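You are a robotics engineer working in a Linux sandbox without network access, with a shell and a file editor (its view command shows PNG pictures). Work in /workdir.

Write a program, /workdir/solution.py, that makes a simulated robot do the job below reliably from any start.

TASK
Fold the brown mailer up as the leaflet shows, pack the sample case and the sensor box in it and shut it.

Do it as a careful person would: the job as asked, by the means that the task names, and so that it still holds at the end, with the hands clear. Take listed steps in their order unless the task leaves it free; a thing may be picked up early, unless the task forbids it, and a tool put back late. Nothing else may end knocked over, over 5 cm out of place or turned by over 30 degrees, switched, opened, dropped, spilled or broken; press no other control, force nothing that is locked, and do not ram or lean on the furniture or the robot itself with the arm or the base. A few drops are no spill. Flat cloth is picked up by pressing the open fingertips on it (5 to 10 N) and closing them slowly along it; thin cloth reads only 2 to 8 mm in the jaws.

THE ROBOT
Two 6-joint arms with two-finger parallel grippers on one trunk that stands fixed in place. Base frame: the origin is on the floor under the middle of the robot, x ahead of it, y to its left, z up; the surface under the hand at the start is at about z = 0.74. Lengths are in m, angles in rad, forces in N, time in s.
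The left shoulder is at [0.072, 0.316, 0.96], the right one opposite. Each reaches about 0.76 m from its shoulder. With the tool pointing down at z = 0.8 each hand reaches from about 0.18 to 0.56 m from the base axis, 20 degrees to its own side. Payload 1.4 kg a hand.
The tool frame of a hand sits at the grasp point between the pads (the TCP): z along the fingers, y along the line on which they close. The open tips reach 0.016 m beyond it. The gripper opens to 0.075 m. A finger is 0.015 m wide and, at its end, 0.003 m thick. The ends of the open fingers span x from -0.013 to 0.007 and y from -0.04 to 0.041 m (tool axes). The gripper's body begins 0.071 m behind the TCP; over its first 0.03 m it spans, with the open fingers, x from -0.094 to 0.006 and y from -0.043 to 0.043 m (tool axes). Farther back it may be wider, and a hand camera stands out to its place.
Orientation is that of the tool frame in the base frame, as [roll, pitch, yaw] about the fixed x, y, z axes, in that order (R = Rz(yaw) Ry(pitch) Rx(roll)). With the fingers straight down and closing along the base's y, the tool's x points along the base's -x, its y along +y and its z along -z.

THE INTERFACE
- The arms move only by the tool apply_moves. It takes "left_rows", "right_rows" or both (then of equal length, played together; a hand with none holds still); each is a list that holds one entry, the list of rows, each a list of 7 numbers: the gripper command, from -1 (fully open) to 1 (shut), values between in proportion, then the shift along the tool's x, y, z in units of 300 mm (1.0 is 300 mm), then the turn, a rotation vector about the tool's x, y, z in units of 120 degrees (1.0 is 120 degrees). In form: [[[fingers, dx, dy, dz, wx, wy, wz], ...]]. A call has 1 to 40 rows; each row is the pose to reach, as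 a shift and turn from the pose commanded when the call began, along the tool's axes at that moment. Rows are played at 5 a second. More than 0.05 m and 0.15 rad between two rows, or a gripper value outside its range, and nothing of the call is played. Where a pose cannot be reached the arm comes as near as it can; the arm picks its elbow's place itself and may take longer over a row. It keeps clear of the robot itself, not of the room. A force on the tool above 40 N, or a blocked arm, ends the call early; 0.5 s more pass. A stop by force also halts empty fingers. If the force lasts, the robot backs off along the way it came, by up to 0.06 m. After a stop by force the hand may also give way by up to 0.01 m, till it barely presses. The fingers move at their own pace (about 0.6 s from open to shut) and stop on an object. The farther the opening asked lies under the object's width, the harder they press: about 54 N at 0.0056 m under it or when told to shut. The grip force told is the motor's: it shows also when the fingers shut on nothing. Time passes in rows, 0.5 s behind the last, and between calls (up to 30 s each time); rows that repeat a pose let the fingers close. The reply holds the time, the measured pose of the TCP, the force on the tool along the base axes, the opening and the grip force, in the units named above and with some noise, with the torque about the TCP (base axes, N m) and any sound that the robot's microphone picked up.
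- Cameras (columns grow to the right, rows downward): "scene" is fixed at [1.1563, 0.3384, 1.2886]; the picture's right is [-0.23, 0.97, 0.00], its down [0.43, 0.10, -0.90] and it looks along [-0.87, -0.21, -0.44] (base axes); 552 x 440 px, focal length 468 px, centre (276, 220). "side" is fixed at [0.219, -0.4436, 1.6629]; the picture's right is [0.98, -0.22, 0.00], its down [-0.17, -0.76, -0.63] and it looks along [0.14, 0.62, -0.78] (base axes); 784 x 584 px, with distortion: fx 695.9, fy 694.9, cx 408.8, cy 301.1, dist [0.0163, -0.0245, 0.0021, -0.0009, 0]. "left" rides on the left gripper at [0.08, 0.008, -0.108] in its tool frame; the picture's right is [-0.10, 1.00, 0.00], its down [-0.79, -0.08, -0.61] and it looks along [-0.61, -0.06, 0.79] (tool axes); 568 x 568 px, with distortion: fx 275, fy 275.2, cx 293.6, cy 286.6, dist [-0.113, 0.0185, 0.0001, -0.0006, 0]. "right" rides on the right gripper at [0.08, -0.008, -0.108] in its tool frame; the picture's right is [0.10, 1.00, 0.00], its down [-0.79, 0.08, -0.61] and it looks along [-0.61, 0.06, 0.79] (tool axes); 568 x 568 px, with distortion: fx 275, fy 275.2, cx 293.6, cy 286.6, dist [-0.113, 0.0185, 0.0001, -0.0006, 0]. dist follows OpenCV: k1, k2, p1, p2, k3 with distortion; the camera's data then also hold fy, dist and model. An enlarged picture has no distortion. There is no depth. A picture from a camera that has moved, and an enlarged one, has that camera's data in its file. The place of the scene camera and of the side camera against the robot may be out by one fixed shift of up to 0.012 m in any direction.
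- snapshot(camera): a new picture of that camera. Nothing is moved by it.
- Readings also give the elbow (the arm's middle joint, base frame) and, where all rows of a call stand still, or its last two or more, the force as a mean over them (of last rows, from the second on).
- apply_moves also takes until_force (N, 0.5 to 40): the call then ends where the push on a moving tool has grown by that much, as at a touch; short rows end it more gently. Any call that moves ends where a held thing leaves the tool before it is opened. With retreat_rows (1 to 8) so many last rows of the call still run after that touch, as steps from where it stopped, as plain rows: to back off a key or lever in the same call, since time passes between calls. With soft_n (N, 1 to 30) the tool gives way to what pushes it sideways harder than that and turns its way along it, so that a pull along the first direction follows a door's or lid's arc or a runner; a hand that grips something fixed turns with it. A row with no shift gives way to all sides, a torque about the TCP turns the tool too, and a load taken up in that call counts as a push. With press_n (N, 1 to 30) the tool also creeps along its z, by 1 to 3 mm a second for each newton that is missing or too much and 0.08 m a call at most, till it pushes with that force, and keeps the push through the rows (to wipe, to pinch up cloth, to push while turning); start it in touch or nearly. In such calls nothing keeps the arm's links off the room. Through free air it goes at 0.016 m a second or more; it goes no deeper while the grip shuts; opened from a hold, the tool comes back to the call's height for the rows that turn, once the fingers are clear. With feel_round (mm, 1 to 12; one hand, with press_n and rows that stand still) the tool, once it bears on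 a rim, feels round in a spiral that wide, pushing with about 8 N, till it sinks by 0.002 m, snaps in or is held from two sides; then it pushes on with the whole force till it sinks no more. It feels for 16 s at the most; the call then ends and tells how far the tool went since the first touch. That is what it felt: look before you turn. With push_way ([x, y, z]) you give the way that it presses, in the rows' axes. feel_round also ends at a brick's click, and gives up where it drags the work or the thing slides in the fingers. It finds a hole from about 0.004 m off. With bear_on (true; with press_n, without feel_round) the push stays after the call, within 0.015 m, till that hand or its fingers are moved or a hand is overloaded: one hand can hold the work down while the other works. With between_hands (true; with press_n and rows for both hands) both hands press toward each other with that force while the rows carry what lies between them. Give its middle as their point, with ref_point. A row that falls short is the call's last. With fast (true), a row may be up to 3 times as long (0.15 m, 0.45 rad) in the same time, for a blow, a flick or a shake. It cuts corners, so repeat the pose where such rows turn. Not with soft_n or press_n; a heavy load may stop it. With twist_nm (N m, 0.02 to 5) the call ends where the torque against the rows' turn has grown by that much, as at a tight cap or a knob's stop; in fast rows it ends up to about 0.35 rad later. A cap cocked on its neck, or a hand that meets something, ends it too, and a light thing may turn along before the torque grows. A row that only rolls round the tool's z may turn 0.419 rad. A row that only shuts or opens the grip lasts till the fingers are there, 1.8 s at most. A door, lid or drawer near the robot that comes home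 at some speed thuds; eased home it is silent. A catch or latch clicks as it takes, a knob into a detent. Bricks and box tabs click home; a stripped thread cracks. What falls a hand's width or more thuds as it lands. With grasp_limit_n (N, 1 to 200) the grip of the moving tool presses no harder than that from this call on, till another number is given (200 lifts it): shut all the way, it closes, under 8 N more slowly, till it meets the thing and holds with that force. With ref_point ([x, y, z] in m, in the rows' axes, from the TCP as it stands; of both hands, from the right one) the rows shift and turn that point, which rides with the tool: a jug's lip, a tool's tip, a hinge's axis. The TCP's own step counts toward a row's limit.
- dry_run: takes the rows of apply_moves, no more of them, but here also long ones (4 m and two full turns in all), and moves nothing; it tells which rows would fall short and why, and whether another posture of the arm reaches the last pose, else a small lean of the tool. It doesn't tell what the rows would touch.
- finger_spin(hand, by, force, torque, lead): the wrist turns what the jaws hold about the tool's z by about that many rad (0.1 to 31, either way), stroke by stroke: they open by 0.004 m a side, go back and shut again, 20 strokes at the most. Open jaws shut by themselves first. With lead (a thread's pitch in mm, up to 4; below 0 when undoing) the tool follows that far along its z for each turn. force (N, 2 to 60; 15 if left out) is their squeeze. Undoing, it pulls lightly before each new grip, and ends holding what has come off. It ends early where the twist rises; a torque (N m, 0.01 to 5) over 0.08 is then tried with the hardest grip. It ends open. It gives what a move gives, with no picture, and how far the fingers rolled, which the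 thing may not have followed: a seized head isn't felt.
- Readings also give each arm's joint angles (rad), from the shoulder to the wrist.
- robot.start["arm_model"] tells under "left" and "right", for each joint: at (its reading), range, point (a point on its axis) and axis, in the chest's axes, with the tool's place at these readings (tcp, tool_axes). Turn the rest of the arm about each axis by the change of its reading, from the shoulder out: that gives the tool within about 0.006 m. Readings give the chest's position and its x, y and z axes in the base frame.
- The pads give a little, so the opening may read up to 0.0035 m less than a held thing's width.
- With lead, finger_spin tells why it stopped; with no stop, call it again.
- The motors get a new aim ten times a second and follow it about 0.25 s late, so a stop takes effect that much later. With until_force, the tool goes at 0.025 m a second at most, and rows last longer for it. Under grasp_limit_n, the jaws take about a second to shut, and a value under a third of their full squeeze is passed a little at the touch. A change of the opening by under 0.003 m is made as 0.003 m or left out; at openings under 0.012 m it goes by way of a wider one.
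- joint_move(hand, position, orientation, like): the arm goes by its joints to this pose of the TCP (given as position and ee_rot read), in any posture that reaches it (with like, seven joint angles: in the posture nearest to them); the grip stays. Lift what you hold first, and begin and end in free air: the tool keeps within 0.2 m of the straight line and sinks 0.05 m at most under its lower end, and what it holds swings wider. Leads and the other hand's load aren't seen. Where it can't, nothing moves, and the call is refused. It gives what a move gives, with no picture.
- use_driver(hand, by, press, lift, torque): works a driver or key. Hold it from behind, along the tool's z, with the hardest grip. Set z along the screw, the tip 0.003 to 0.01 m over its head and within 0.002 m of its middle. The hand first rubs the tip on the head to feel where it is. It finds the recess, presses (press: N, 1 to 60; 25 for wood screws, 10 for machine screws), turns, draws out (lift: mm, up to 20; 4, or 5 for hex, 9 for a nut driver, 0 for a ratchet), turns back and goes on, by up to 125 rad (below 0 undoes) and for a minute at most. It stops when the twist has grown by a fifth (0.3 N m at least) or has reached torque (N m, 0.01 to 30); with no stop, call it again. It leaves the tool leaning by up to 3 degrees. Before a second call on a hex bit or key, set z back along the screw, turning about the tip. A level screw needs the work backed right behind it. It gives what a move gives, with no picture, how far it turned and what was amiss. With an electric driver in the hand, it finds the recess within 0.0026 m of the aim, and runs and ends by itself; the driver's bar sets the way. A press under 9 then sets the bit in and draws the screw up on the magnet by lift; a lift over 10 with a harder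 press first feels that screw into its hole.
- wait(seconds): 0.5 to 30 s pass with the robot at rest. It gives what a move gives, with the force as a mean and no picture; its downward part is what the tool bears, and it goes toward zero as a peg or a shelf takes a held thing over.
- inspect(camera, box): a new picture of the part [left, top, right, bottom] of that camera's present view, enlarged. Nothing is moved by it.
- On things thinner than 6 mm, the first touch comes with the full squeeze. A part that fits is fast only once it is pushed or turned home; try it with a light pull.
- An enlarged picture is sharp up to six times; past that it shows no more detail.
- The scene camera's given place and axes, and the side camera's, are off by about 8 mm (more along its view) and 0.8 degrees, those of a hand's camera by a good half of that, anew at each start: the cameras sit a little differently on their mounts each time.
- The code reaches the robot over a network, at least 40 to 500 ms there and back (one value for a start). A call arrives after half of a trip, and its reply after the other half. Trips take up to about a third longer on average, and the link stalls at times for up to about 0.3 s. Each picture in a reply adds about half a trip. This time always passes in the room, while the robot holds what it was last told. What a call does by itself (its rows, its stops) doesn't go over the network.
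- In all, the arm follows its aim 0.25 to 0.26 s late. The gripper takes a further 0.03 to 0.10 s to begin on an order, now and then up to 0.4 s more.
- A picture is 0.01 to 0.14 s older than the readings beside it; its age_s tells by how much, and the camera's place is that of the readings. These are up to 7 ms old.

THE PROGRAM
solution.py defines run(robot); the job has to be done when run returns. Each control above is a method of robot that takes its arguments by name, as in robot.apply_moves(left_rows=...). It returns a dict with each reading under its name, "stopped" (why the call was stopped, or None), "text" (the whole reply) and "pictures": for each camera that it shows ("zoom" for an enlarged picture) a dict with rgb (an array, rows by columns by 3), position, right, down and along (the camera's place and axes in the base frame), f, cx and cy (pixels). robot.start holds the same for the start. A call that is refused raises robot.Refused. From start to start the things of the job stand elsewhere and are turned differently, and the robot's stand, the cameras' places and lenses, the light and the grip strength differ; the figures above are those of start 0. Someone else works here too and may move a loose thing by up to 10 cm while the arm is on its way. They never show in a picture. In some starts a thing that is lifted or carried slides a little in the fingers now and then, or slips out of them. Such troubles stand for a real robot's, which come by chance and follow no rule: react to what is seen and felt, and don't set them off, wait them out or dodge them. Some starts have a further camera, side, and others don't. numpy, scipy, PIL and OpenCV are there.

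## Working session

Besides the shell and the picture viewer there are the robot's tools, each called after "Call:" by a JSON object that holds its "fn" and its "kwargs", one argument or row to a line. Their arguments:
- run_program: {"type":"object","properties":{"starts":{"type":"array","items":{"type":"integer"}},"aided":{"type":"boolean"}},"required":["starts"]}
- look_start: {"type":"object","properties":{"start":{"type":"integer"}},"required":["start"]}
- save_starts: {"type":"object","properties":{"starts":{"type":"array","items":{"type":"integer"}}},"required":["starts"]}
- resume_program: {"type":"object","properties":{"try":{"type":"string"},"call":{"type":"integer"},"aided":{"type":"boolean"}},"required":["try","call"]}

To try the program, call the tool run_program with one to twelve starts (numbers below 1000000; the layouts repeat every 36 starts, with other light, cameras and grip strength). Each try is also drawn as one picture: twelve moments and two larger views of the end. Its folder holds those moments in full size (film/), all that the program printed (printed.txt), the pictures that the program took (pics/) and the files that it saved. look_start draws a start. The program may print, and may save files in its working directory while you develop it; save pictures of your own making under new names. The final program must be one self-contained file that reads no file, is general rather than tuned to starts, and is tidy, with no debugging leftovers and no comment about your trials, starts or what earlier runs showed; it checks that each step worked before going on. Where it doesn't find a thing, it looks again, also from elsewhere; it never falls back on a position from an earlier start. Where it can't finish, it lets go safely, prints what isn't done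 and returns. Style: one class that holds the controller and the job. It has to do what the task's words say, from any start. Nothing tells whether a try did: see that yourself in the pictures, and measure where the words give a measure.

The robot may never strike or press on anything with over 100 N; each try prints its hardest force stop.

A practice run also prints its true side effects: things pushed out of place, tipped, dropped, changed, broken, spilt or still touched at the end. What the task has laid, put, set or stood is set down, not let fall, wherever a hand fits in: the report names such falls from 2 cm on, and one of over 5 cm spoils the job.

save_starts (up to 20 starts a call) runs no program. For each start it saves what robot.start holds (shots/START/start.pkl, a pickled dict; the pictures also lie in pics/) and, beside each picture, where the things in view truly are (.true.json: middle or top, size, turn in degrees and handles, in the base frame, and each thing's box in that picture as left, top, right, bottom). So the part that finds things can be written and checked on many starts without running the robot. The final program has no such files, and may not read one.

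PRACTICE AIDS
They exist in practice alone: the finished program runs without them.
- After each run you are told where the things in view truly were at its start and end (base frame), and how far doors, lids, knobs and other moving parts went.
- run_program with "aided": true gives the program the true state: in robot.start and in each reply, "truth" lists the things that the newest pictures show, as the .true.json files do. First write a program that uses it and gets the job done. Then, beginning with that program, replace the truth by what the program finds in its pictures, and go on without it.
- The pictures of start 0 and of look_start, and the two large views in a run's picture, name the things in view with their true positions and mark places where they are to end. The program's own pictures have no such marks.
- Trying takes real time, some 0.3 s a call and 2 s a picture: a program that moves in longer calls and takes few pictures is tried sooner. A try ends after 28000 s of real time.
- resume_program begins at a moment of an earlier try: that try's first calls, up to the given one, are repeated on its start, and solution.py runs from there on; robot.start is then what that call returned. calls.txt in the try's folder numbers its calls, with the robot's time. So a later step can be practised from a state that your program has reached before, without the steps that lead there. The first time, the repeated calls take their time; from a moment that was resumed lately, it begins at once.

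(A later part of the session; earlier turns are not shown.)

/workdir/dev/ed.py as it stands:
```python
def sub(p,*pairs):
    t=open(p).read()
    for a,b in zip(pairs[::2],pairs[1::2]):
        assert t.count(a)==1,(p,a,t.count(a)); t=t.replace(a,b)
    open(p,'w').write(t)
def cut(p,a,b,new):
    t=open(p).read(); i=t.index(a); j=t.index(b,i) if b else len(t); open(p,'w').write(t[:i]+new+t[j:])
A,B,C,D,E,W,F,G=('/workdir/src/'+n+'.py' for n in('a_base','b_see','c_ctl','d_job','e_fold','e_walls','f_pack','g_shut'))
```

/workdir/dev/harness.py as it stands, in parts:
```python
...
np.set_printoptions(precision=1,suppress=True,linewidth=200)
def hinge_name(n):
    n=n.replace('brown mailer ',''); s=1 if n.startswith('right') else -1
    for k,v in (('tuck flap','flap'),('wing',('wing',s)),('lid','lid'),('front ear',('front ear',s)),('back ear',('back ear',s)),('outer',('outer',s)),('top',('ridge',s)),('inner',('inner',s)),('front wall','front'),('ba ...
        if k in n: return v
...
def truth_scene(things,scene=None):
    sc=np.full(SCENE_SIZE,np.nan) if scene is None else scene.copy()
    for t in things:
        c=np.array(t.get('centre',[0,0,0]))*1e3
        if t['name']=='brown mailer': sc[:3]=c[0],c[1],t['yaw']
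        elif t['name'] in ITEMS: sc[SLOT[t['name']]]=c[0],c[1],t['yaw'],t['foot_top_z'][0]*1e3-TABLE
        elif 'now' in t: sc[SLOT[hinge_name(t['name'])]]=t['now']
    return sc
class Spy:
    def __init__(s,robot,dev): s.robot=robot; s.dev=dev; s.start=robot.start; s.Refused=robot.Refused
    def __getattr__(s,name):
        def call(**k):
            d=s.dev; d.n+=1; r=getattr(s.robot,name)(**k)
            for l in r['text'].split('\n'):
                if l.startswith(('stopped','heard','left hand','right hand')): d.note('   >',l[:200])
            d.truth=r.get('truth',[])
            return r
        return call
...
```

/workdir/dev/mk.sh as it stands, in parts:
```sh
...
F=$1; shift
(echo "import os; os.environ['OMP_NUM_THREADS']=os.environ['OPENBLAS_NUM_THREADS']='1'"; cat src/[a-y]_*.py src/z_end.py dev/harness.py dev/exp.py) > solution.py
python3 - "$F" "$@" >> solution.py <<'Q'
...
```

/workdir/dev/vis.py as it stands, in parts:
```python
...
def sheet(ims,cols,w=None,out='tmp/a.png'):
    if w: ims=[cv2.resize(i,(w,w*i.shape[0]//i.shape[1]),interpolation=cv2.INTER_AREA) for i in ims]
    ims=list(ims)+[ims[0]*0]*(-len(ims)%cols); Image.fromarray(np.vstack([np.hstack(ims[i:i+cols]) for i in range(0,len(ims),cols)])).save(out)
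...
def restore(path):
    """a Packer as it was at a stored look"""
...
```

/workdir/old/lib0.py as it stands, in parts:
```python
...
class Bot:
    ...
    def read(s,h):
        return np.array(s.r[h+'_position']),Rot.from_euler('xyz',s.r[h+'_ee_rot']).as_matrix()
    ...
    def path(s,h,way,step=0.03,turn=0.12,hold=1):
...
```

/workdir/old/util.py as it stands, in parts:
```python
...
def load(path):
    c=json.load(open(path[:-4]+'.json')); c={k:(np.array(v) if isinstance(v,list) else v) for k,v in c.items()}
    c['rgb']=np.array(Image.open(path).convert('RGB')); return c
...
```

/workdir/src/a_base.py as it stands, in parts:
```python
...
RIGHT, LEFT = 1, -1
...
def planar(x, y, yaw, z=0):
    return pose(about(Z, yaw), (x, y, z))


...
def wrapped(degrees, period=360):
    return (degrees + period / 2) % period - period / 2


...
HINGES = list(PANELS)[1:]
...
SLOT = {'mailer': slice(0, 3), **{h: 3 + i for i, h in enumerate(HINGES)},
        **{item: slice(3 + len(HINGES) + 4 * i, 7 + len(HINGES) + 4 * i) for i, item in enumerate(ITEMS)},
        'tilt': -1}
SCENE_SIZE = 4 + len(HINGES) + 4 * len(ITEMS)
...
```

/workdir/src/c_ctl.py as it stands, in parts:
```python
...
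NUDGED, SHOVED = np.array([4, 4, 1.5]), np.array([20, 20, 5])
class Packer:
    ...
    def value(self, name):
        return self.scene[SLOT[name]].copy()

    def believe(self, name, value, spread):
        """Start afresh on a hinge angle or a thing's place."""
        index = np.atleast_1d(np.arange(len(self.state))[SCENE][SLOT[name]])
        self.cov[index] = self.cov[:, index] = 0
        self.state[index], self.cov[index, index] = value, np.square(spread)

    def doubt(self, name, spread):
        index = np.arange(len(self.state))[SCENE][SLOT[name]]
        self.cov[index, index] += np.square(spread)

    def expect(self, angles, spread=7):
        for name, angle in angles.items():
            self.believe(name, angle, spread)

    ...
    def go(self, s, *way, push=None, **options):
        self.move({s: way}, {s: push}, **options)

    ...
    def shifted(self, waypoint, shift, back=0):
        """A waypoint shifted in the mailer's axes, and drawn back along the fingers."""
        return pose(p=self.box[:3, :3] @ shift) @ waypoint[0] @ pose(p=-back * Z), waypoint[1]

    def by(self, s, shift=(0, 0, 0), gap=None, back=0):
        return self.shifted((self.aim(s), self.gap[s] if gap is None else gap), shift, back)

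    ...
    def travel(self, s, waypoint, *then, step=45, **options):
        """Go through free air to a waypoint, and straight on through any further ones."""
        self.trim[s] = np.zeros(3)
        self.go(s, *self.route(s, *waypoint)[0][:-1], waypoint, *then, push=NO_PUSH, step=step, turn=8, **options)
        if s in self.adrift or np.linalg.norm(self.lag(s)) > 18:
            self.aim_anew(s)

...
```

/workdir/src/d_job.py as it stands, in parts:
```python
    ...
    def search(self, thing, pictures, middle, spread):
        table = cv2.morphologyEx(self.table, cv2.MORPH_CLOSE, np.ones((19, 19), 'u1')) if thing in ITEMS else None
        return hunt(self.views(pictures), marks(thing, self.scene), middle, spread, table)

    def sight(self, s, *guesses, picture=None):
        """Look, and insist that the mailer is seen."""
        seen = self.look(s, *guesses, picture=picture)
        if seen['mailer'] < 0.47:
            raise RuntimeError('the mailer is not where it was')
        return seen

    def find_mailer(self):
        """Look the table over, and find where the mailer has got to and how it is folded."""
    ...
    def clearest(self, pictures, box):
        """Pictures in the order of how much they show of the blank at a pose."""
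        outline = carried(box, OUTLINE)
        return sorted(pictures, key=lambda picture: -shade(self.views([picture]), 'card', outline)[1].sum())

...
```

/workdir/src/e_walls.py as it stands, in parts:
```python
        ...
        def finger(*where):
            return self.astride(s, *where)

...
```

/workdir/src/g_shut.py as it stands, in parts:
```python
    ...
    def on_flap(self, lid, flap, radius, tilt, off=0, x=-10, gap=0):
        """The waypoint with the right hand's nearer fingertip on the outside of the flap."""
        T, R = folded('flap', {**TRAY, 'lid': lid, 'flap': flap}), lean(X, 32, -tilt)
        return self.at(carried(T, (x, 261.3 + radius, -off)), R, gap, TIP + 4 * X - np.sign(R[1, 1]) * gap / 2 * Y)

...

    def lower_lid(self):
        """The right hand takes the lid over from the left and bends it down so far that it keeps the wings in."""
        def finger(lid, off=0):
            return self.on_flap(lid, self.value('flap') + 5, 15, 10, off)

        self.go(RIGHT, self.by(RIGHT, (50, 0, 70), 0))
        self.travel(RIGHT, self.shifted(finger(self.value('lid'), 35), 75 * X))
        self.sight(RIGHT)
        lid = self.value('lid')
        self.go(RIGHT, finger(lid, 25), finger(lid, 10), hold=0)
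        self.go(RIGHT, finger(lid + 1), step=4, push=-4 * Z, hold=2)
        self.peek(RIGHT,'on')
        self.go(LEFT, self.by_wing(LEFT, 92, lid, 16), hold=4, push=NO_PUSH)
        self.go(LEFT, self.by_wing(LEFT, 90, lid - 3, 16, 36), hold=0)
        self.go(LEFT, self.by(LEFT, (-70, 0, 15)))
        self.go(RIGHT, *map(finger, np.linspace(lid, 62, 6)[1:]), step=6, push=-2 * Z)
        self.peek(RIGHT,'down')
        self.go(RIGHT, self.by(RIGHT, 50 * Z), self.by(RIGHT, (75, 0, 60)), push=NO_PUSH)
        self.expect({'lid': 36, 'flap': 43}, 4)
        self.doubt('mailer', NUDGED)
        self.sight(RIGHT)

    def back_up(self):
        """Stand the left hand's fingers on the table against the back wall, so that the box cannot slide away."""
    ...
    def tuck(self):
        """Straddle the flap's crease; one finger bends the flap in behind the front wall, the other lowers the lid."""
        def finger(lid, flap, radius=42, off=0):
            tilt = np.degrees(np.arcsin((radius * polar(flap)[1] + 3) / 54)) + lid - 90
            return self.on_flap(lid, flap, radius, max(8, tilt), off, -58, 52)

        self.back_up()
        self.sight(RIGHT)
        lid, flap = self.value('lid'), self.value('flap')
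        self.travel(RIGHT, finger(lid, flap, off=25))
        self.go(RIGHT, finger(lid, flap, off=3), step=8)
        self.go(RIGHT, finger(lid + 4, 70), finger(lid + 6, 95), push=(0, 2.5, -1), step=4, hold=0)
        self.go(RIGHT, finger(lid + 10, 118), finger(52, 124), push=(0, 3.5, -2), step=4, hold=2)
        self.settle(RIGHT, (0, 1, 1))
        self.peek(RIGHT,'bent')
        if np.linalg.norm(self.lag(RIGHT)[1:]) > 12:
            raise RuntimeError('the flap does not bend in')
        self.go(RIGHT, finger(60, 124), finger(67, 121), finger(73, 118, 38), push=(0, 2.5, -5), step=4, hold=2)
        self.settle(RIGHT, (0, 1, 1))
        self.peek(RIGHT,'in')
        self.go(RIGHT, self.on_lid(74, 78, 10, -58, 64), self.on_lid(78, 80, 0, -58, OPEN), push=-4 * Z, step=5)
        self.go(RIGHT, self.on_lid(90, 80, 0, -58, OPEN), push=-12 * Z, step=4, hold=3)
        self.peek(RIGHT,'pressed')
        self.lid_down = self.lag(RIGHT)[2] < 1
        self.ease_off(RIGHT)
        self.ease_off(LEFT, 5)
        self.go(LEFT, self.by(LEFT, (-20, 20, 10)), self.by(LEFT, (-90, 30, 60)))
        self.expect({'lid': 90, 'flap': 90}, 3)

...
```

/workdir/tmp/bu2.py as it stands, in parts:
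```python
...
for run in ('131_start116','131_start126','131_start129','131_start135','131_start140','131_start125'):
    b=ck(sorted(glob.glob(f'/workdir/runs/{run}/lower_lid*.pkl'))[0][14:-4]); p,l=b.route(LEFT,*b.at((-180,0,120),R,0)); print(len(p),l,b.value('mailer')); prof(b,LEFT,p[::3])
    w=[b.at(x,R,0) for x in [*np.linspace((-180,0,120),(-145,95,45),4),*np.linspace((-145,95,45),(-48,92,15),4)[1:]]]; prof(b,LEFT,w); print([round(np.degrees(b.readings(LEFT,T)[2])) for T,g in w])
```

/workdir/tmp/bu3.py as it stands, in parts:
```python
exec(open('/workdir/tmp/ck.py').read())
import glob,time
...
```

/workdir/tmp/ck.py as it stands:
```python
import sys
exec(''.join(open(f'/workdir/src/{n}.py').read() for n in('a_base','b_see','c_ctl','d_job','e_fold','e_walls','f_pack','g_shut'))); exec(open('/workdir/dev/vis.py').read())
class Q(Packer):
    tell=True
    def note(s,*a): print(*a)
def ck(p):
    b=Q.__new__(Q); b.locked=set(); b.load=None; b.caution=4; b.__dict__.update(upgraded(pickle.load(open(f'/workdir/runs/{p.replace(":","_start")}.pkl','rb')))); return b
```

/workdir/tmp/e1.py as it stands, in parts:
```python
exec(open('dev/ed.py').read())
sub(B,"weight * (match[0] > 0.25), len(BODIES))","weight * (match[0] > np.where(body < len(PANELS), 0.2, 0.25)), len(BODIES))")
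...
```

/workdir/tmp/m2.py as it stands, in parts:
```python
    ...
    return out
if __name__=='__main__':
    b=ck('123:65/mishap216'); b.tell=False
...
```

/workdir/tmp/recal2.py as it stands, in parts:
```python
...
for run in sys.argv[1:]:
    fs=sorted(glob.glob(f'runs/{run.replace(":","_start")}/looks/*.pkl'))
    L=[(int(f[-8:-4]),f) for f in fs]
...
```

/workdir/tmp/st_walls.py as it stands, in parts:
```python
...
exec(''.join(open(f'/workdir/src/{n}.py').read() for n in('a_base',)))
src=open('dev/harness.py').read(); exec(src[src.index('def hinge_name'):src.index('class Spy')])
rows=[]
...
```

View /workdir/tmp/a.png

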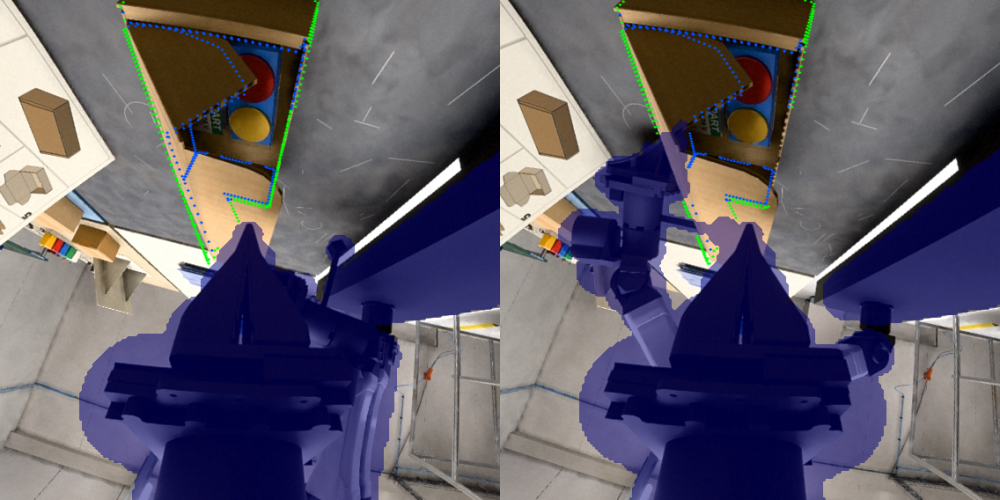

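```bash
cd /workdir && grep -n -A14 "^FOLDS" src/*.py; cat > tmp/st_flap.py <<'E'
import glob,re,pickle,sys,numpy as np
exec(open('/workdir/src/a_base.py').read())
src=open('dev/harness.py').read(); exec(src[src.index('def hinge_name'):src.index('class Spy')])
rows=[]
for d in sorted(glob.glob('runs/1[1-4][0-9]_start*')):
    for f in glob.glob(d+'/lower_lid*.pkl'):
        c=pickle.load(open(f,'rb')); sc=c['state'][68:]; tr=truth_scene(c.get('truth',[]))
        rows.append((sc[SLOT['flap']],tr[SLOT['flap']],sc[SLOT['lid']],tr[SLOT['lid']],d[5:]))
a=np.array([r[:4] for r in rows]); print(len(rows))
print(np.nanpercentile(np.c_[a,a[:,0]-a[:,1],a[:,2]-a[:,3]],[0,5,25,50,75,95,100],axis=0).round(1))
for r in rows:
    if abs(r[0]-45)>7: print(np.round(r[:4]),r[4])
E
python3 tmp/st_flap.py; W=175 sh dev/l.sh 142:183 519 600 "TIGHT|VIA|STOPPED"|head -24; W=175 sh dev/l.sh 142:207 546 620 "TIGHT|VIA|STOPPED" | head -16
```

```text
src/a_base.py:328:FOLDS = [*[[{name: angle} for angle in range(0, 91, 18)] for name in ('front', 'back')],
src/a_base.py-329-         *[[side_wall(s, *angles) for angles in ((0, 0), (23, 0), (48, 9), (48, 27), (48, 54), (90, 90))]
src/a_base.py-330-           for s in SIDES],
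src/a_base.py-331-         *[[{name: angle} for angle in range(0, 91, 18)] for name in TOP + EARS]]
src/a_base.py-332-# Panels that are creased while the blank lies flat: a point on the hinge, how far out the edge is,
src/a_base.py-333-# the radius, tilt and end of the finger's sweep, the push on the edge, and the angle that the panel springs back to.
src/a_base.py-334-CREASES = {(name, s): (np.array([s * x, y, 0]), *stroke) for s in SIDES for name, x, y, stroke in (
src/a_base.py-335-    ('back ear', 105, 92, (62, 48, 25, 135, 6.5, 66)), ('front ear', 105, -92, (62, 48, 25, 135, 6.5, 66)),
src/a_base.py-336-    ('outer', 108, 0, (134, 108, 40, 124, 8, 51)))}
src/a_base.py-337-
src/a_base.py-338-
src/a_base.py-339-def footprint(item, T):
src/a_base.py-340-    """The x and y of the corners of an item at a pose, and of the middles of its long sides."""
src/a_base.py-341-    return carried(T, grid((-1, 0, 1), (-1, 1), [0]) * ITEMS[item] / 2)[:, :2]
src/a_base.py-342-
96
[[  1.1   1.2  36.3  36.5 -44.3  -1.6]
 [ 45.5  45.1  36.8  37.1  -0.   -1. ]
 [ 52.7  45.8  37.6  37.6   6.8  -0.3]
 [ 55.1  46.2  38.   37.9   8.7   0.1]
 [ 56.6  46.9  38.4  38.2  10.1   0.7]
 [ 58.9  47.4  40.4  38.5  12.2   2.2]
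 [ 60.   48.   44.6  43.1  13.1   2.8]]
[ 2.  1. 40. 38.] 112_start27
[57. 47. 38. 38.] 113_start37
[54. 46. 38. 38.] 113_start49
[55. 46. 37. 37.] 119_start44
[56. 46. 38. 38.] 119_start45
[59. 47. 38. 38.] 119_start58
[57. 46. 38. 39.] 119_start66
[55. 47. 38. 38.] 119_start75
[57. 47. 37. 38.] 120_start104
[56. 46. 38. 38.] 120_start40
[54. 47. 38. 38.] 120_start59
[57. 47. 38. 38.] 120_start63
[55. 47. 38. 38.] 120_start70
[55. 46. 38. 38.] 121_start41
[57. 46. 37. 38.] 121_start42
[56. 46. 37. 38.] 121_start43
[53. 46. 39. 38.] 121_start46
[53. 46. 39. 38.] 121_start47
[55. 47. 38. 38.] 121_start48
[57. 46. 38. 38.] 121_start50
[59. 47. 37. 38.] 121_start51
[52. 46. 39. 37.] 121_start52
[53. 46. 38. 37.] 121_start54
[60. 47. 37. 38.] 121_start55
[55. 47. 38. 37.] 121_start72
[56. 46. 37. 38.] 122_start111
[58. 47. 38. 38.] 122_start57
[53. 46. 39. 38.] 122_start62
[60. 47. 36. 38.] 122_start67
[58. 46. 38. 39.] 122_start69
[58. 47. 37. 38.] 122_start80
[58. 46. 37. 38.] 122_start97
[58. 47. 38. 38.] 128_start122
[53. 46. 38. 38.] 128_start123
[58. 47. 37. 38.] 128_start124
[59. 47. 36. 38.] 128_start127
[56. 46. 38. 38.] 128_start128
[56. 47. 38. 38.] 128_start129
[55. 47. 38. 38.] 128_start130
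[56. 47. 38. 38.] 128_start132
[56. 48. 38. 38.] 131_start116
[57. 46. 38. 38.] 131_start125
[58. 48. 38. 38.] 131_start126
[53. 47. 39. 38.] 131_start129
[55. 46. 38. 38.] 131_start133
[55. 46. 38. 38.] 131_start135
[56. 47. 38. 38.] 131_start138
[55. 46. 38. 38.] 131_start139
[54. 46. 38. 38.] 134_start141
[57. 47. 38. 38.] 134_start142
[56. 48. 38. 38.] 134_start145
[57. 48. 38. 39.] 134_start148
[53. 46. 38. 38.] 134_start152
[55. 47. 38. 38.] 134_start167
[56. 47. 38. 38.] 134_start168
[53. 46. 39. 38.] 134_start169
[57. 47. 38. 38.] 134_start171
[54. 46. 38. 38.] 134_start176
[55. 46. 38. 38.] 134_start178
[58. 46. 37. 38.] 135_start146
[58. 46. 37. 38.] 135_start149
[58. 47. 37. 38.] 135_start150
[54. 45. 38. 38.] 135_start151
[53. 46. 37. 36.] 135_start153
[56. 45. 38. 38.] 135_start154
[55. 46. 38. 38.] 135_start155
[56. 45. 37. 38.] 135_start156
[55. 46. 37. 37.] 135_start157
[54. 46. 38. 37.] 135_start158
[56. 46. 38. 38.] 135_start214
[56. 46. 38. 38.] 137_start1068
[52. 46. 38. 38.] 137_start1104
[55. 46. 38. 38.] 142_start181
[56. 45. 37. 38.] 142_start183
[54. 46. 37. 37.] 142_start188
[59. 46. 36. 38.] 142_start195
[54. 46. 38. 38.] 142_start200
[ 1. 45. 38. 38.] 142_start204
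[53. 46. 37. 38.] 142_start212
519 bent r err [1.1 0.8 -0.4] gap 52.1 lid:52 flap:124 rw:88
523 in r err [0.4 3.7 0.6] gap 52.5 lid:70 flap:122 rw:89
525 > stopped in row 4 (right hand): the force on the tool passed its limit at 40 N (the readings are from after the stop); the commanded pose is now the measured one
525 STOP of 8 r last [48.2 38.3 104 24.6 70.7 -38.7] read [46.9 33.3 99.9 20.7 70 -40.4] off [60.3 50.6 27.1]
525 MISHAP a hand met something: stopped in row 4 (right hand): the force on the tool passed its limit at 40 N (the readings are from after the stop); the commanded pose is no
549 r 0.60 d[1.7 -2.6 0.2] box[400.6 -5 -87.8] e[0.6 1 0.2] lid=25!91(0.6) flap=-1(0.3) rw=0!89(0.8) lw=2!89(0.1)
549 l 0.76 d[-0.7 1 0.1] box[399.6 -5.6 -87.8] e[-0.4 0.4 0.2] rw=0!89(-) lw=-0!89(1.0)
549 l 0.64 d[-0.7 0.3 -0.1] box[399.4 -6.1 -87.8] e[-0.6 -0.1 0.2] lid=23!91(0.7) rw=0!89(0.1) lw=-0!89(0.2)
549 == crease_flap
552 r 0.73 d[2.2 2.4 0.1] box[397.1 -4.1 -87.8] e[-2.9 1.9 0.2] lid=21!91(1.0) flap=-0!89(0.3) rw=0!89(0.8)
554 pinch r err [0.9 -1.3 -6.3] gap 0.0 box[400 -6 -88] lid:91 flap:89 rw:89 lw:89
554 MISHAP the fingers missed the card ['shut', 'f', 'crease_flap', 'take', 'check_pinch']
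576 l 0.61 d[0.2 -1.1 0] box[397.9 -5.8 -88] e[-2.1 0.2 0] rw=-2!89(-) lw=48!89(0.6)
576 r 0.58 d[1.4 -3.8 0.1] box[399.5 -4.6 -87.2] e[-0.5 1.4 0.8] lid=26!91(0.5) rw=-5!89(0.6) lw=49!89(0.0)
576 l 0.77 d[-2.4 2.3 0.1] box[396.1 -7.4 -88] e[-3.9 -1.4 -0] lid=23!91(0.9) rw=-5!89(0.1) lw=46!89(0.6)
576 == crease_flap
579 r 0.53 d[2.7 -1 -0.2] box[396.6 -4.8 -87.8] e[-3.4 1.2 0.2] lid=21!91(0.7) flap=-0!89(0.2) rw=-1!89(0.4)
581 pinch r err [-0 -2.3 -6.8] gap 0.0 lid:91 flap:89 rw:89 lw:89
581 MISHAP the fingers missed the card ['shut', 'f', 'crease_flap', 'take', 'check_pinch']
546 l 0.92 d[-0.1 0.6 0] box[404.6 -1.4 -86.8] e[-3.4 0.6 -0.8] rw=90!86(-)
546 r 0.95 d[-0 -1.6 0.1] box[405.9 -1.4 -86.7] e[-2.1 0.6 -0.7] rw=90!86(0.6)
546 l 0.87 d[0.1 0.2 0] box[405.7 -1.3 -86.8] e[-2.3 0.7 -0.8] rw=90!86(-)
546 == tuck
551 backed l err [-2.6 1.6 -3.5] gap 0.0 lid:34
552 r 0.91 d[-1.4 -1.8 0] box[406.2 -2.4 -86.5] e[-0.8 -0.4 -0.5]
559 bent r err [-11.6 72.3 69.2] gap 52.6 box[404 -1 -82] lid:-17 flap:103 lw:54
559 MISHAP the flap does not bend in ['shut', 'f', 'tuck']
583 r 0.97 d[0.5 -1.2 0.1] box[407.8 -15.6 -83.4] e[-1.2 0.4 -0.4] lid=6(-) rw=50(1.0) lw=55(0.9)
583 l 0.88 d[-0.3 0.7 -0] box[406.9 -15.9 -83.5] e[-2.1 0.1 -0.5] rw=53(-)
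583 l 0.86 d[-0.1 0 0] box[406.9 -16 -83.5] e[-2.1 0 -0.5]
583 == fold_wings
586 r 0.88 d[1.8 -0.4 -0.1] box[407 -14.2 -83.5] e[-2 1.8 -0.5]
587 l 0.84 d[-1.1 0.2 0.1] box[406.8 -15.1 -83.5] e[-2.2 0.9 -0.5] rw=56!53(1.0)
589 pinch r err [0.3 -2.9 -4.8] gap 2.0 box[409 -16 -83]
589 pinch l err [-2.6 -3.4 -8.1] gap 2.0
```

```bash
cd /workdir && sed -n '/^def fit/,/^def hunt/p' src/b_see.py | head -110; cat dev/vis.py | head -40
```

```text
def fit(picture, camera, scene, doubt):
    """Fit the scene's edges to a picture.

    The unknowns are a step of the camera and a change of the scene, with covariance `doubt`.
    Gives a score, the change, its covariance, and for each body how much of it showed and how well.
    """
    root, rng = np.linalg.cholesky(doubt), np.random.default_rng(0)
    z = np.zeros(len(doubt))
    for tries, blurs in ((96, (6, 3, 1.5)), (32, (3, 1.5)), (1, (1.5, 1.1))):
        change = root @ z
        edges, uv, normal, weight, bare = visible(picture, stepped(camera, change[:6]), scene + change[6:])
        if len(edges) < 20:
            return -1e3, 0 * z, doubt, np.zeros(len(BODIES)), np.zeros(len(BODIES))
        points, slope = edge_points(edges, placed(scene + change[6:])), []
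        for k, nudge in enumerate(np.diag(np.sqrt(np.diag(doubt)) * 1e-2)):
            moved = edge_points(edges, placed(scene + (change + nudge)[6:])) if k >= 6 else points
            shifted = pixels(picture, stepped(camera, (change + nudge)[:6]), moved)
            slope.append(((shifted - uv) * normal).sum(1) / nudge[k])
        slope = np.transpose(slope) @ root
        reach = int(np.clip(3 * np.percentile(np.linalg.norm(slope, axis=1), 95), 10, 70)) if tries > 1 else 8
        strength, exact = steps_across(picture, edges, uv, normal, bare, reach)
        starts = rng.normal(size=(tries, len(z))) * np.linspace(0, 1.5, tries)[:, None]
        if tries < 96:
            starts *= rng.random(starts.shape) < 0.15
        step, match, information = align(slope, weight, strength, exact, starts, blurs, z)
        score = (match - 0.25) @ weight - 0.5 * ((z + step) ** 2).sum(1)
        best = score.argmax()
        z = z + step[best]
    body = edges[:, 0].astype(int)
    weight = weight * np.where((bare == 0) & (body < len(PANELS)), 0.3, 1)
    shown = np.bincount(body, weight, len(BODIES))
    found = match[0] > np.where(body < len(PANELS), 0.2, 0.25)
    quality = np.bincount(body, weight * found, len(BODIES)) / np.maximum(shown, 1e-6)
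    return score[0], root @ z, root @ np.linalg.solve(information[0], root.T), shown, quality


def colours(picture, camera):
    """Add maps (0 to 1) of the colours that the items have, bright ones judged against the table."""
    red_green, green_blue = picture['tint'].transpose(2, 0, 1)
    light, card = picture['light'].mean(2), picture['card']
    spots = pixels(picture, camera, grid(range(300, 660, 15), range(-380, 460, 15), [0]))
    bare = sample(light, spots)[(sample(picture['clear'], spots) > 0.99) & (sample(card, spots) < 0.1)]
    bright = np.clip((light / (np.median(bare) if len(bare) > 20 else 120) - 1.3) / 0.15, 0, 1)
    maps = {'white': bright * (1 - card) * (red_green + green_blue > -0.15),
            'blue': (-red_green - green_blue - 0.15) / 0.1, 'red': (red_green - np.maximum(green_blue, 0) - 0.15) / 0.1,
            'green': (np.minimum(-red_green, 2 * green_blue + 0.03) - 0.03) / 0.05}
    picture.update({name: np.clip(image, 0, 1).astype('f4') for name, image in maps.items()})


def shade(views, colour, points):
    """How much of a colour the views show at the points, and how many views show each."""
    found = seen = 0
    for picture, camera in views:
        uv = pixels(picture, camera, points)
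        clear = sample(picture['clear'], uv)
        found, seen = found + clear * sample(picture[colour], uv), seen + clear
    return found, seen


TABLE_CELLS = grid(range(100, 900, 8), range(-720, 720, 8), [0]).reshape(100, 180, 3)


def table_cell(points):
    return (points[..., 1::-1] - TABLE_CELLS[0, 0, 1::-1]) / 8


def table_map(views, blank_pose):
    """For each cell, how far it lies inside the free table top; the blank and small things do not count."""
    (white, seen), (card, _) = (shade(views, colour, TABLE_CELLS) for colour in ('white', 'card'))
    covered = np.zeros(seen.shape, 'u1')
    cv2.fillConvexPoly(covered, cv2.convexHull(np.rint(table_cell(carried(blank_pose, OUTLINE))).astype('i4')), 1)
    card = card * (1 - cv2.dilate(covered, np.ones((9, 9), 'u1')))
    beyond = cv2.morphologyEx((white + card > 0.4 * seen - 0.01).astype('u1'), cv2.MORPH_CLOSE, np.ones((3, 3), 'u1'))
    _, labels, stats, _ = cv2.connectedComponentsWithStats(beyond)
    beyond &= stats[labels, cv2.CC_STAT_AREA] > 220
    return 8 * cv2.distanceTransform(1 - beyond, cv2.DIST_L2, 5)


def marks(thing, scene):
    """Points of a thing with the colour they should show (weight above 0) or should not."""
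    if thing == 'sample case':
        rim = np.vstack([grid((-54, 0, 54), (-22, 22), [15]), grid((-54, 0, 54), (-14, 14), [15])])
        return [(rim, 'blue', 0.6), (grid((15, 30, 45), (-12, 12), [19]), 'red', 0.4)]
    if thing == 'sensor box':
        ring = np.vstack([grid((-40, 0, 40), (-48, 48), [0]), grid((-76, 76), (-20, 20), [0])])
        return [(grid(range(-44, 45, 22), (-19, -8, 3), [20]), 'white', 0.7),
                (grid(range(-44, 45, 22), (13, 19), [20]), 'green', 0.5), (ring, 'white', -0.7)]
    if thing == 'blank':
        points = grid(range(-270, 271, 36), range(-160, 360, 36), [CARD / 2])
        off = np.array([from_things(np.r_[point, 0][None], placed(0 * scene))[:len(PANELS)].min() for point in points])
        return [(points[off <= 0], 'card', 1), (points[(off > 15) & (off < 60)], 'card', -1)]
    angles = {name: scene[SLOT[name]] for name in HINGES}
    points = []
    for name, (_, _, _, outline) in PANELS.items():
        corners = cv2.convexHull(np.array(outline, 'f4'))[:, 0]
        corners = corners - 7 * unit(corners - corners.mean(0))
        points.extend(carried(folded(name, angles), np.c_[corners, np.full(len(corners), CARD / 2)]))
    return [(np.array(points), 'card', 1)]


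def hunt(views, marked, middle, spread, table=None):
import json,glob,pickle,time,sys,os
os.environ.setdefault('OMP_NUM_THREADS','1')
from PIL import Image
np.set_printoptions(precision=2,suppress=True,linewidth=200)
def loadpic(path):
    c=json.load(open(path[:-4]+'.json')); c['rgb']=np.array(Image.open(path).convert('RGB')); return c
def campose(c): return pose(np.array([c['right'],c['down'],c['along']]).T,np.array(c['position'])*1e3-[0,0,TABLE])
def overlay(pic,cam,scene,k=1,col=None):
    im=pic['rgb'].copy(); im[pic['clear']<0.5]=im[pic['clear']<0.5]//2+np.array([0,0,60],'u1'); im=cv2.resize(im,None,fx=k,fy=k,interpolation=cv2.INTER_CUBIC)
    e,uv,n,w,bare=visible(pic,cam,scene)
    for p,b in zip(uv,bare): cv2.circle(im,tuple(np.rint(((p+.5)*k-.5)*16).astype(int)),int(14*max(1,k*0.7)),(0,255,0) if b else (0,80,255),-1,cv2.LINE_AA,4)
    return im
def sheet(ims,cols,w=None,out='tmp/a.png'):
    if w: ims=[cv2.resize(i,(w,w*i.shape[0]//i.shape[1]),interpolation=cv2.INTER_AREA) for i in ims]
    ims=list(ims)+[ims[0]*0]*(-len(ims)%cols); Image.fromarray(np.vstack([np.hstack(ims[i:i+cols]) for i in range(0,len(ims),cols)])).save(out)
def hinge_name(n):
    n=n.replace('brown mailer ',''); s=1 if n.startswith('right') else -1
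    for k,v in (('tuck flap','flap'),('wing',('wing',s)),('lid','lid'),('front ear',('front ear',s)),('back ear',('back ear',s)),('outer',('outer',s)),('top',('ridge',s)),('inner',('inner',s)),('front wall','front'),('back wall','back')):
        if k in n: return v
def truth_scene(things,scene=None):
    sc=np.full(SCENE_SIZE,np.nan) if scene is None else scene.copy()
    for t in things:
        c=np.array(t.get('centre',[0,0,0]))*1e3
        if t['name']=='brown mailer': sc[:3]=c[0],c[1],t['yaw']
        elif t['name'] in ITEMS: sc[SLOT[t['name']]]=c[0],c[1],t['yaw'],t['foot_top_z'][0]*1e3-TABLE
        elif 'now' in t: sc[SLOT[hinge_name(t['name'])]]=t['now']
    return sc
def upgraded(d):
    if 'joints' in d: d['motors']=d.pop('joints')
    if len(d['state'])<SCENE.stop: d['state']=np.r_[d['state'],0]; d['cov']=np.pad(d['cov'],(0,1)); d['cov'][-1,-1]=1e-4
    return d
def restore(path):
    """a Packer as it was at a stored look"""
    d=upgraded(pickle.load(open(path,'rb'))); b=Packer.__new__(Packer)
    for k in('state','cov','sent','push','grey','motors','gap','heading','mount'): setattr(b,k,d[k])
    b.trim={s:np.zeros(3) for s in SIDES}; b.reply=d['reply']; h=d['h']; rgb=cv2.imdecode(d['jpg'],1)
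    class R:
        def snapshot(camera): return {'pictures':{camera:dict(d['pic'],rgb=rgb)}}
    b.robot=R; b.d=d; return b,h,b.shoot(h)
```

```bash
cd /workdir && python3 - <<'Q'
exec(open('dev/ed.py').read())
sub(G,'''    def lower_lid(self):''','''    def sight_lid(self):
        """Look along the lid from its right end, where the fingers hide too much of the flap to tell its angle."""
        flap = self.value('flap')
        self.sight(RIGHT)
        self.believe('flap', flap, 2)

    def lower_lid(self):''',
'''        self.expect({'lid': 36, 'flap': 43}, 4)
        self.doubt('mailer', NUDGED)
        self.sight(RIGHT)
''','''        self.expect({'lid': 38, 'flap': np.clip(flap, 46, 75)}, 4)
        self.doubt('mailer', NUDGED)
        self.sight_lid()
''',
'''        self.go(RIGHT, self.by(RIGHT, (50, 0, 70), 0))
        self.travel(RIGHT, self.shifted(finger(self.value('lid'), 35), 75 * X))
        self.sight(RIGHT)
        lid = self.value('lid')
''','''        flap = self.value('flap')
        self.go(RIGHT, self.by(RIGHT, (50, 0, 70), 0))
        self.travel(RIGHT, self.shifted(finger(self.value('lid'), 35), 75 * X))
        self.sight_lid()
        lid = self.value('lid')
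''',
'''            return self.on_flap(lid, self.value('flap') + 5, 15, 10, off)''','''            return self.on_flap(lid, flap + 5, 15, 10, off)''',
'''        self.back_up()
        self.sight(RIGHT)
''','''        self.back_up()
        self.sight_lid()
''')
Q
cat > tmp/bench.py <<'E'
"""offline benchmark of find_mailer; usage: python3 tmp/bench.py PART NPARTS [regex]"""
import os; os.environ['OMP_NUM_THREADS']=os.environ['OPENBLAS_NUM_THREADS']='1'
exec(open('/workdir/tmp/ck.py').read()); cv2.setNumThreads(1)
def short(n): return n[:5] if isinstance(n,str) else 'rl'[n[1]<0]+''.join(w[0] for w in n[0].split())
def cases():
    out=[]
    for f in sorted(glob.glob('/workdir/runs/1[2-9][0-9]_start*/mishap*.pkl')):
        d=os.path.dirname(f); n=int(re.search(r'mishap(\d+)',f)[1])
        shots=[p for p in sorted(glob.glob(d+'/looks/*.pkl')) if n<int(p[-8:-4])<n+32][:8]
        if len(shots)==8 and int(shots[-1][-8:-4])-int(shots[0][-8:-4])<=17: out.append((f[14:-4].replace('_start',':'),shots))
    return out
def load(name,shots):
    b=ck(name); pics=[]; tr=np.full(SCENE_SIZE,np.nan)
    for p in shots:
        r,h,pic=restore(p); pics.append(pic); t=truth_scene(r.reply.get('truth',[])); tr=np.where(np.isnan(t),tr,t)
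    b.overview=lambda *a,**k:pics
    return b,pics,tr
def errors(b,tr):
    sc=b.scene; e=sc[:3]-tr[:3]; e[2]=wrapped(e[2])
    return ([f'box{e}'] if np.abs(e/(8,8,3)).max()>1 else [])+[f'{short(n)}={sc[SLOT[n]]:.0f}!{tr[SLOT[n]]:.0f}' for n in HINGES if abs(sc[SLOT[n]]-tr[SLOT[n]])>12]
if __name__=='__main__':
    k,m=int(sys.argv[1]),int(sys.argv[2])
    for name,shots in [c for c in cases() if re.search(sys.argv[3] if len(sys.argv)>3 else '',c[0])][k::m]:
        try: b,pics,tr=load(name,shots)
        except Exception as e: continue
        if not hasattr(b,'table') or np.isnan(tr[0]): continue
        t=time.process_time()
        try: b.find_mailer(); err=errors(b,tr)
        except RuntimeError: err=['LOST']
        print(name,'%.0fs'%(time.process_time()-t),'tilt%.0f'%b.value('tilt') if b.value('tilt')>1 else '',*err,flush=True)
E
python3 -c "
exec(open('tmp/bench.py').read().split('if __name__')[0]); print(len(cases()))"; cp -r src tmp/src_143; (python3 tmp/bench.py 0 2 > tmp/b0_0.txt 2>&1 & python3 tmp/bench.py 1 2 > tmp/b0_1.txt 2>&1; wait); cat tmp/b0_?.txt | sort | awk 'NF>2' | cut -c1-130; cat tmp/b0_?.txt | wc -l
```

```text
101
Still running in the background as job /tmp/bash_jobs.1000/8d9752361340 (pid 19036).
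```

```bash
cd /workdir && cat tmp/b0_?.txt | sort | awk 'NF>2' | cut -c1-130; cat tmp/b0_?.txt | wc -l; cat tmp/b0_?.txt | awk '{print $2}' | sort -n | tr '\n' ' '; pgrep -f bench.py
```

```text
122:56/mishap213 51s  ro=56!42
122:65/mishap222 46s  rfe=82!66
122:65/mishap328 47s  ri=9!22
122:65/mishap422 52s  ri=9!22
123:65/mishap314 52s  li=8!22
123:65/mishap411 57s  li=7!21
128:125/mishap199 72s  LOST
128:125/mishap239 71s  LOST
128:125/mishap277 74s  LOST
128:126/mishap224 45s  rbe=32!66
128:129/mishap443 14s  rw=74!89
128:129/mishap472 14s  rw=73!89
131:134/mishap266 83s  LOST
131:134/mishap308 83s  LOST
142:181/mishap254 54s tilt18
142:183/mishap525 15s  lid=23!91 flap=-0!89 rw=0!89 lw=-0!89
142:183/mishap554 17s  lid=23!91 flap=-0!89 rw=-5!89 lw=46!89
142:184/mishap232 55s tilt21
142:184/mishap264 89s  LOST
62
13s 13s 14s 14s 14s 14s 14s 15s 15s 16s 16s 16s 16s 16s 17s 24s 29s 29s 30s 31s 36s 37s 37s 37s 38s 40s 40s 40s 40s 41s 41s 42s 42s 42s 44s 44s 45s 45s 45s 46s 46s 46s 47s 47s 48s 49s 49s 51s 52s 52s 53s 54s 54s 55s 55s 57s 71s 72s 74s 83s 83s 89s 19043
19044
```

```bash
cd /workdir && sed -n '/^def develop/,/^def steps_across/p' src/b_see.py | head -75; sed -n '/^def placed/,/^def /p' src/a_base.py; sed -n '/^def pixels/,/^def /p' src/*.py | head -14; cat > tmp/sil.py <<'E'
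exec(open('/workdir/tmp/bench.py').read().split('if __name__')[0])
C=dict(cases()); ims=[]
for name in sys.argv[1:]:
    b,pics,tr=load(name,C[name]); sc=np.where(np.isnan(tr),b.scene,tr)
    print(name,'belief',b.value('mailer'),'truth',tr[:3],*[f'{short(n)}:{tr[SLOT[n]]:.0f}' for n in HINGES])
    for p in b.clearest(pics,planar(*sc[:3]))[:2]:
        ims+=[p['rgb'],np.dstack([p['card']*255,p['card']*255,255*(1-p['clear'])]).astype('u1')]
sheet(ims,4,330)
E
python3 tmp/sil.py 142:183/mishap525 142:184/mishap264 131:134/mishap266
```

```text
def develop(picture, camera, arms, grey):
    """Add to a picture what is read from it: colours, where it shows card, and where no arm hides the view."""
    picture['light'] = cv2.GaussianBlur(picture['rgb'].astype('f4'), (0, 0), 0.7) + 40
    smooth = cv2.GaussianBlur(picture['light'], (0, 0), 1.0)
    picture['tint'] = tint = np.log(smooth[..., [0, 1]] / smooth[..., [1, 2]]) - grey
    glare = (smooth[..., 0] > 285) & (smooth[..., 2] < 270)
    tint[glare, 0] = np.maximum(tint[glare, 0], 0.03)
    picture['card'] = np.clip((tint.sum(2) - 0.1) / 0.08, 0, 1) * (tint.min(2) > 0.02).astype('f4')
    rows, columns = (size // 3 for size in tint.shape[:2])
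    lens = np.array([[picture['f'], 0, picture['cx']], [0, picture['fy'], picture['cy']], [0, 0, 1]])
    uv = (grid(range(rows), range(columns))[:, None, ::-1] + 0.5) * tint.shape[0] / rows - 0.5
    xy = cv2.undistortPoints(uv, lens, np.array(picture['dist'], float))[:, 0]
    sights, radii = (arms[:, :3] - camera[:3, 3]) @ camera[:3, :3], arms[:, 3] * 1.1 + 3.5
    tangents = (sights ** 2).sum(1) - radii ** 2
    hidden = unit(np.c_[xy, np.ones(len(xy))]) @ sights[tangents > 0].T > np.sqrt(tangents[tangents > 0])
    picture['clear'] = cv2.resize(1 - hidden.any(1).reshape(rows, columns).astype('f4'), tint.shape[1::-1])


def cast(poses, eye, points):
    """For rays from the eye through points: the share of the way to the first face hit, and that face's normal."""
    normals = PLANES[..., :3] @ poses[:, :3, :3].transpose(0, 2, 1)
    height = ((eye - poses[:, None, :3, 3]) * normals).sum(2) + PLANES[..., 3]
    rate = (normals.astype('f4') @ (points - eye).T.astype('f4')) + np.float32(1e-9)
    share = -height.astype('f4')[..., None] / rate
    enter = np.where(rate < 0, share, 0)
    first = enter.max(1)
    first[(first >= np.where(rate > 0, share, np.inf).min(1)) | (first <= 0)] = 99
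    body, ray = first.argmin(0), np.arange(len(points))
    return first[body, ray], normals[body, enter[body, :, ray].argmax(1)], body


def edge_points(edges, poses, shift=0):
    T = poses[edges[:, 0].astype(int)]
    return np.einsum('nij,nj->ni', T[:, :3, :3], edges[:, 1:4] + shift) + T[:, :3, 3]


def visible(picture, camera, scene):
    """The edge points that should show: their rows, pixels, normals, weights, and on which side no card lies."""
    poses, eye = placed(scene), camera[:3, 3]
    points = edge_points(EDGES, poses)
    keep = sample(picture['clear'], pixels(picture, camera, points)) > 0.99
    edges, points = EDGES[keep], points[keep]
    keep = (1 - cast(poses, eye, points)[0]) * np.linalg.norm(points - eye, axis=1) < 1.0
    edges, points = edges[keep], points[keep]
    uv = pixels(picture, camera, points)
    way, across = (edge_points(edges, poses, offset) - points for offset in (edges[:, 4:7], edges[:, 7:] * Z))
    along = pixels(picture, camera, points + way) - uv
    normal = unit(along + 1e-9) @ [[0, 1], [-1, 0]]
    aside = unit(np.cross(points - eye, way))
    aside *= 4 / ((pixels(picture, camera, points + aside) - uv) * normal).sum(1)[:, None]
    (near, face, body), (far, other, second) = cast(poses, eye, points - aside), cast(poses, eye, points + aside)
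    rise = ((near[:, None] * (points - aside - eye) - far[:, None] * (points + aside - eye)) * face).sum(1)
    differ = ((face * other).sum(1) < 0.93) | (abs(rise) > 5) | (np.maximum(near, far) == 99)
    band = abs(((pixels(picture, camera, points + across) - uv) * normal).sum(1))
    keep = differ & (np.minimum(near, far) < 99) & ((((points - eye) * across).sum(1) > 0) | (band > 4))
    bare = ((far == 99) | (second >= len(PANELS))) * 1 - ((near == 99) | (body >= len(PANELS)))
    weight = np.minimum(np.linalg.norm(along, axis=1) / 1.5, 1.5)
    return edges[keep], uv[keep], normal[keep], weight[keep], bare[keep]


def steps_across(picture, edges, uv, normal, bare, reach):
def placed(scene):
    """Poses of all bodies in the base frame."""
    poses = {'floor': planar(*scene[:3]) @ hinged('back', -scene[SLOT['tilt']])}
    for name in HINGES:
        poses[name] = poses[PANELS[name][0]] @ hinged(name, scene[SLOT[name]])
    return np.array([*poses.values(), *[planar(*scene[SLOT[item]]) for item in ITEMS]])


def solids():
def pixels(picture, camera, points):
    return project(picture, (points - camera[:3, 3]) @ camera[:3, :3])


def sample(image, uv, border=0):
142:183/mishap525 belief [403.63   3.75 -88.88] truth [400.  -6. -88.] front:89 back:91 lid:91 flap:89 rfe:90 rbe:90 ro:90 rr:93 ri:86 rw:89 lfe:90 lbe:90 lo:90 lr:93 li:86 lw:89
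142:184/mishap264 belief [370.04  -6.25 -89.08] truth [374.  -6. -90.] front:53 back:22 lid:0 flap:nan rfe:67 rbe:66 ro:46 rr:4 ri:10 rw:0 lfe:66 lbe:63 lo:40 lr:4 li:12 lw:0
131:134/mishap266 belief [370.08  -6.3  -87.91] truth [290.  95. -83.] front:85 back:87 lid:0 flap:0 rfe:90 rbe:90 ro:90 rr:80 ri:99 rw:1 lfe:78 lbe:82 lo:34 lr:4 li:10 lw:0
```

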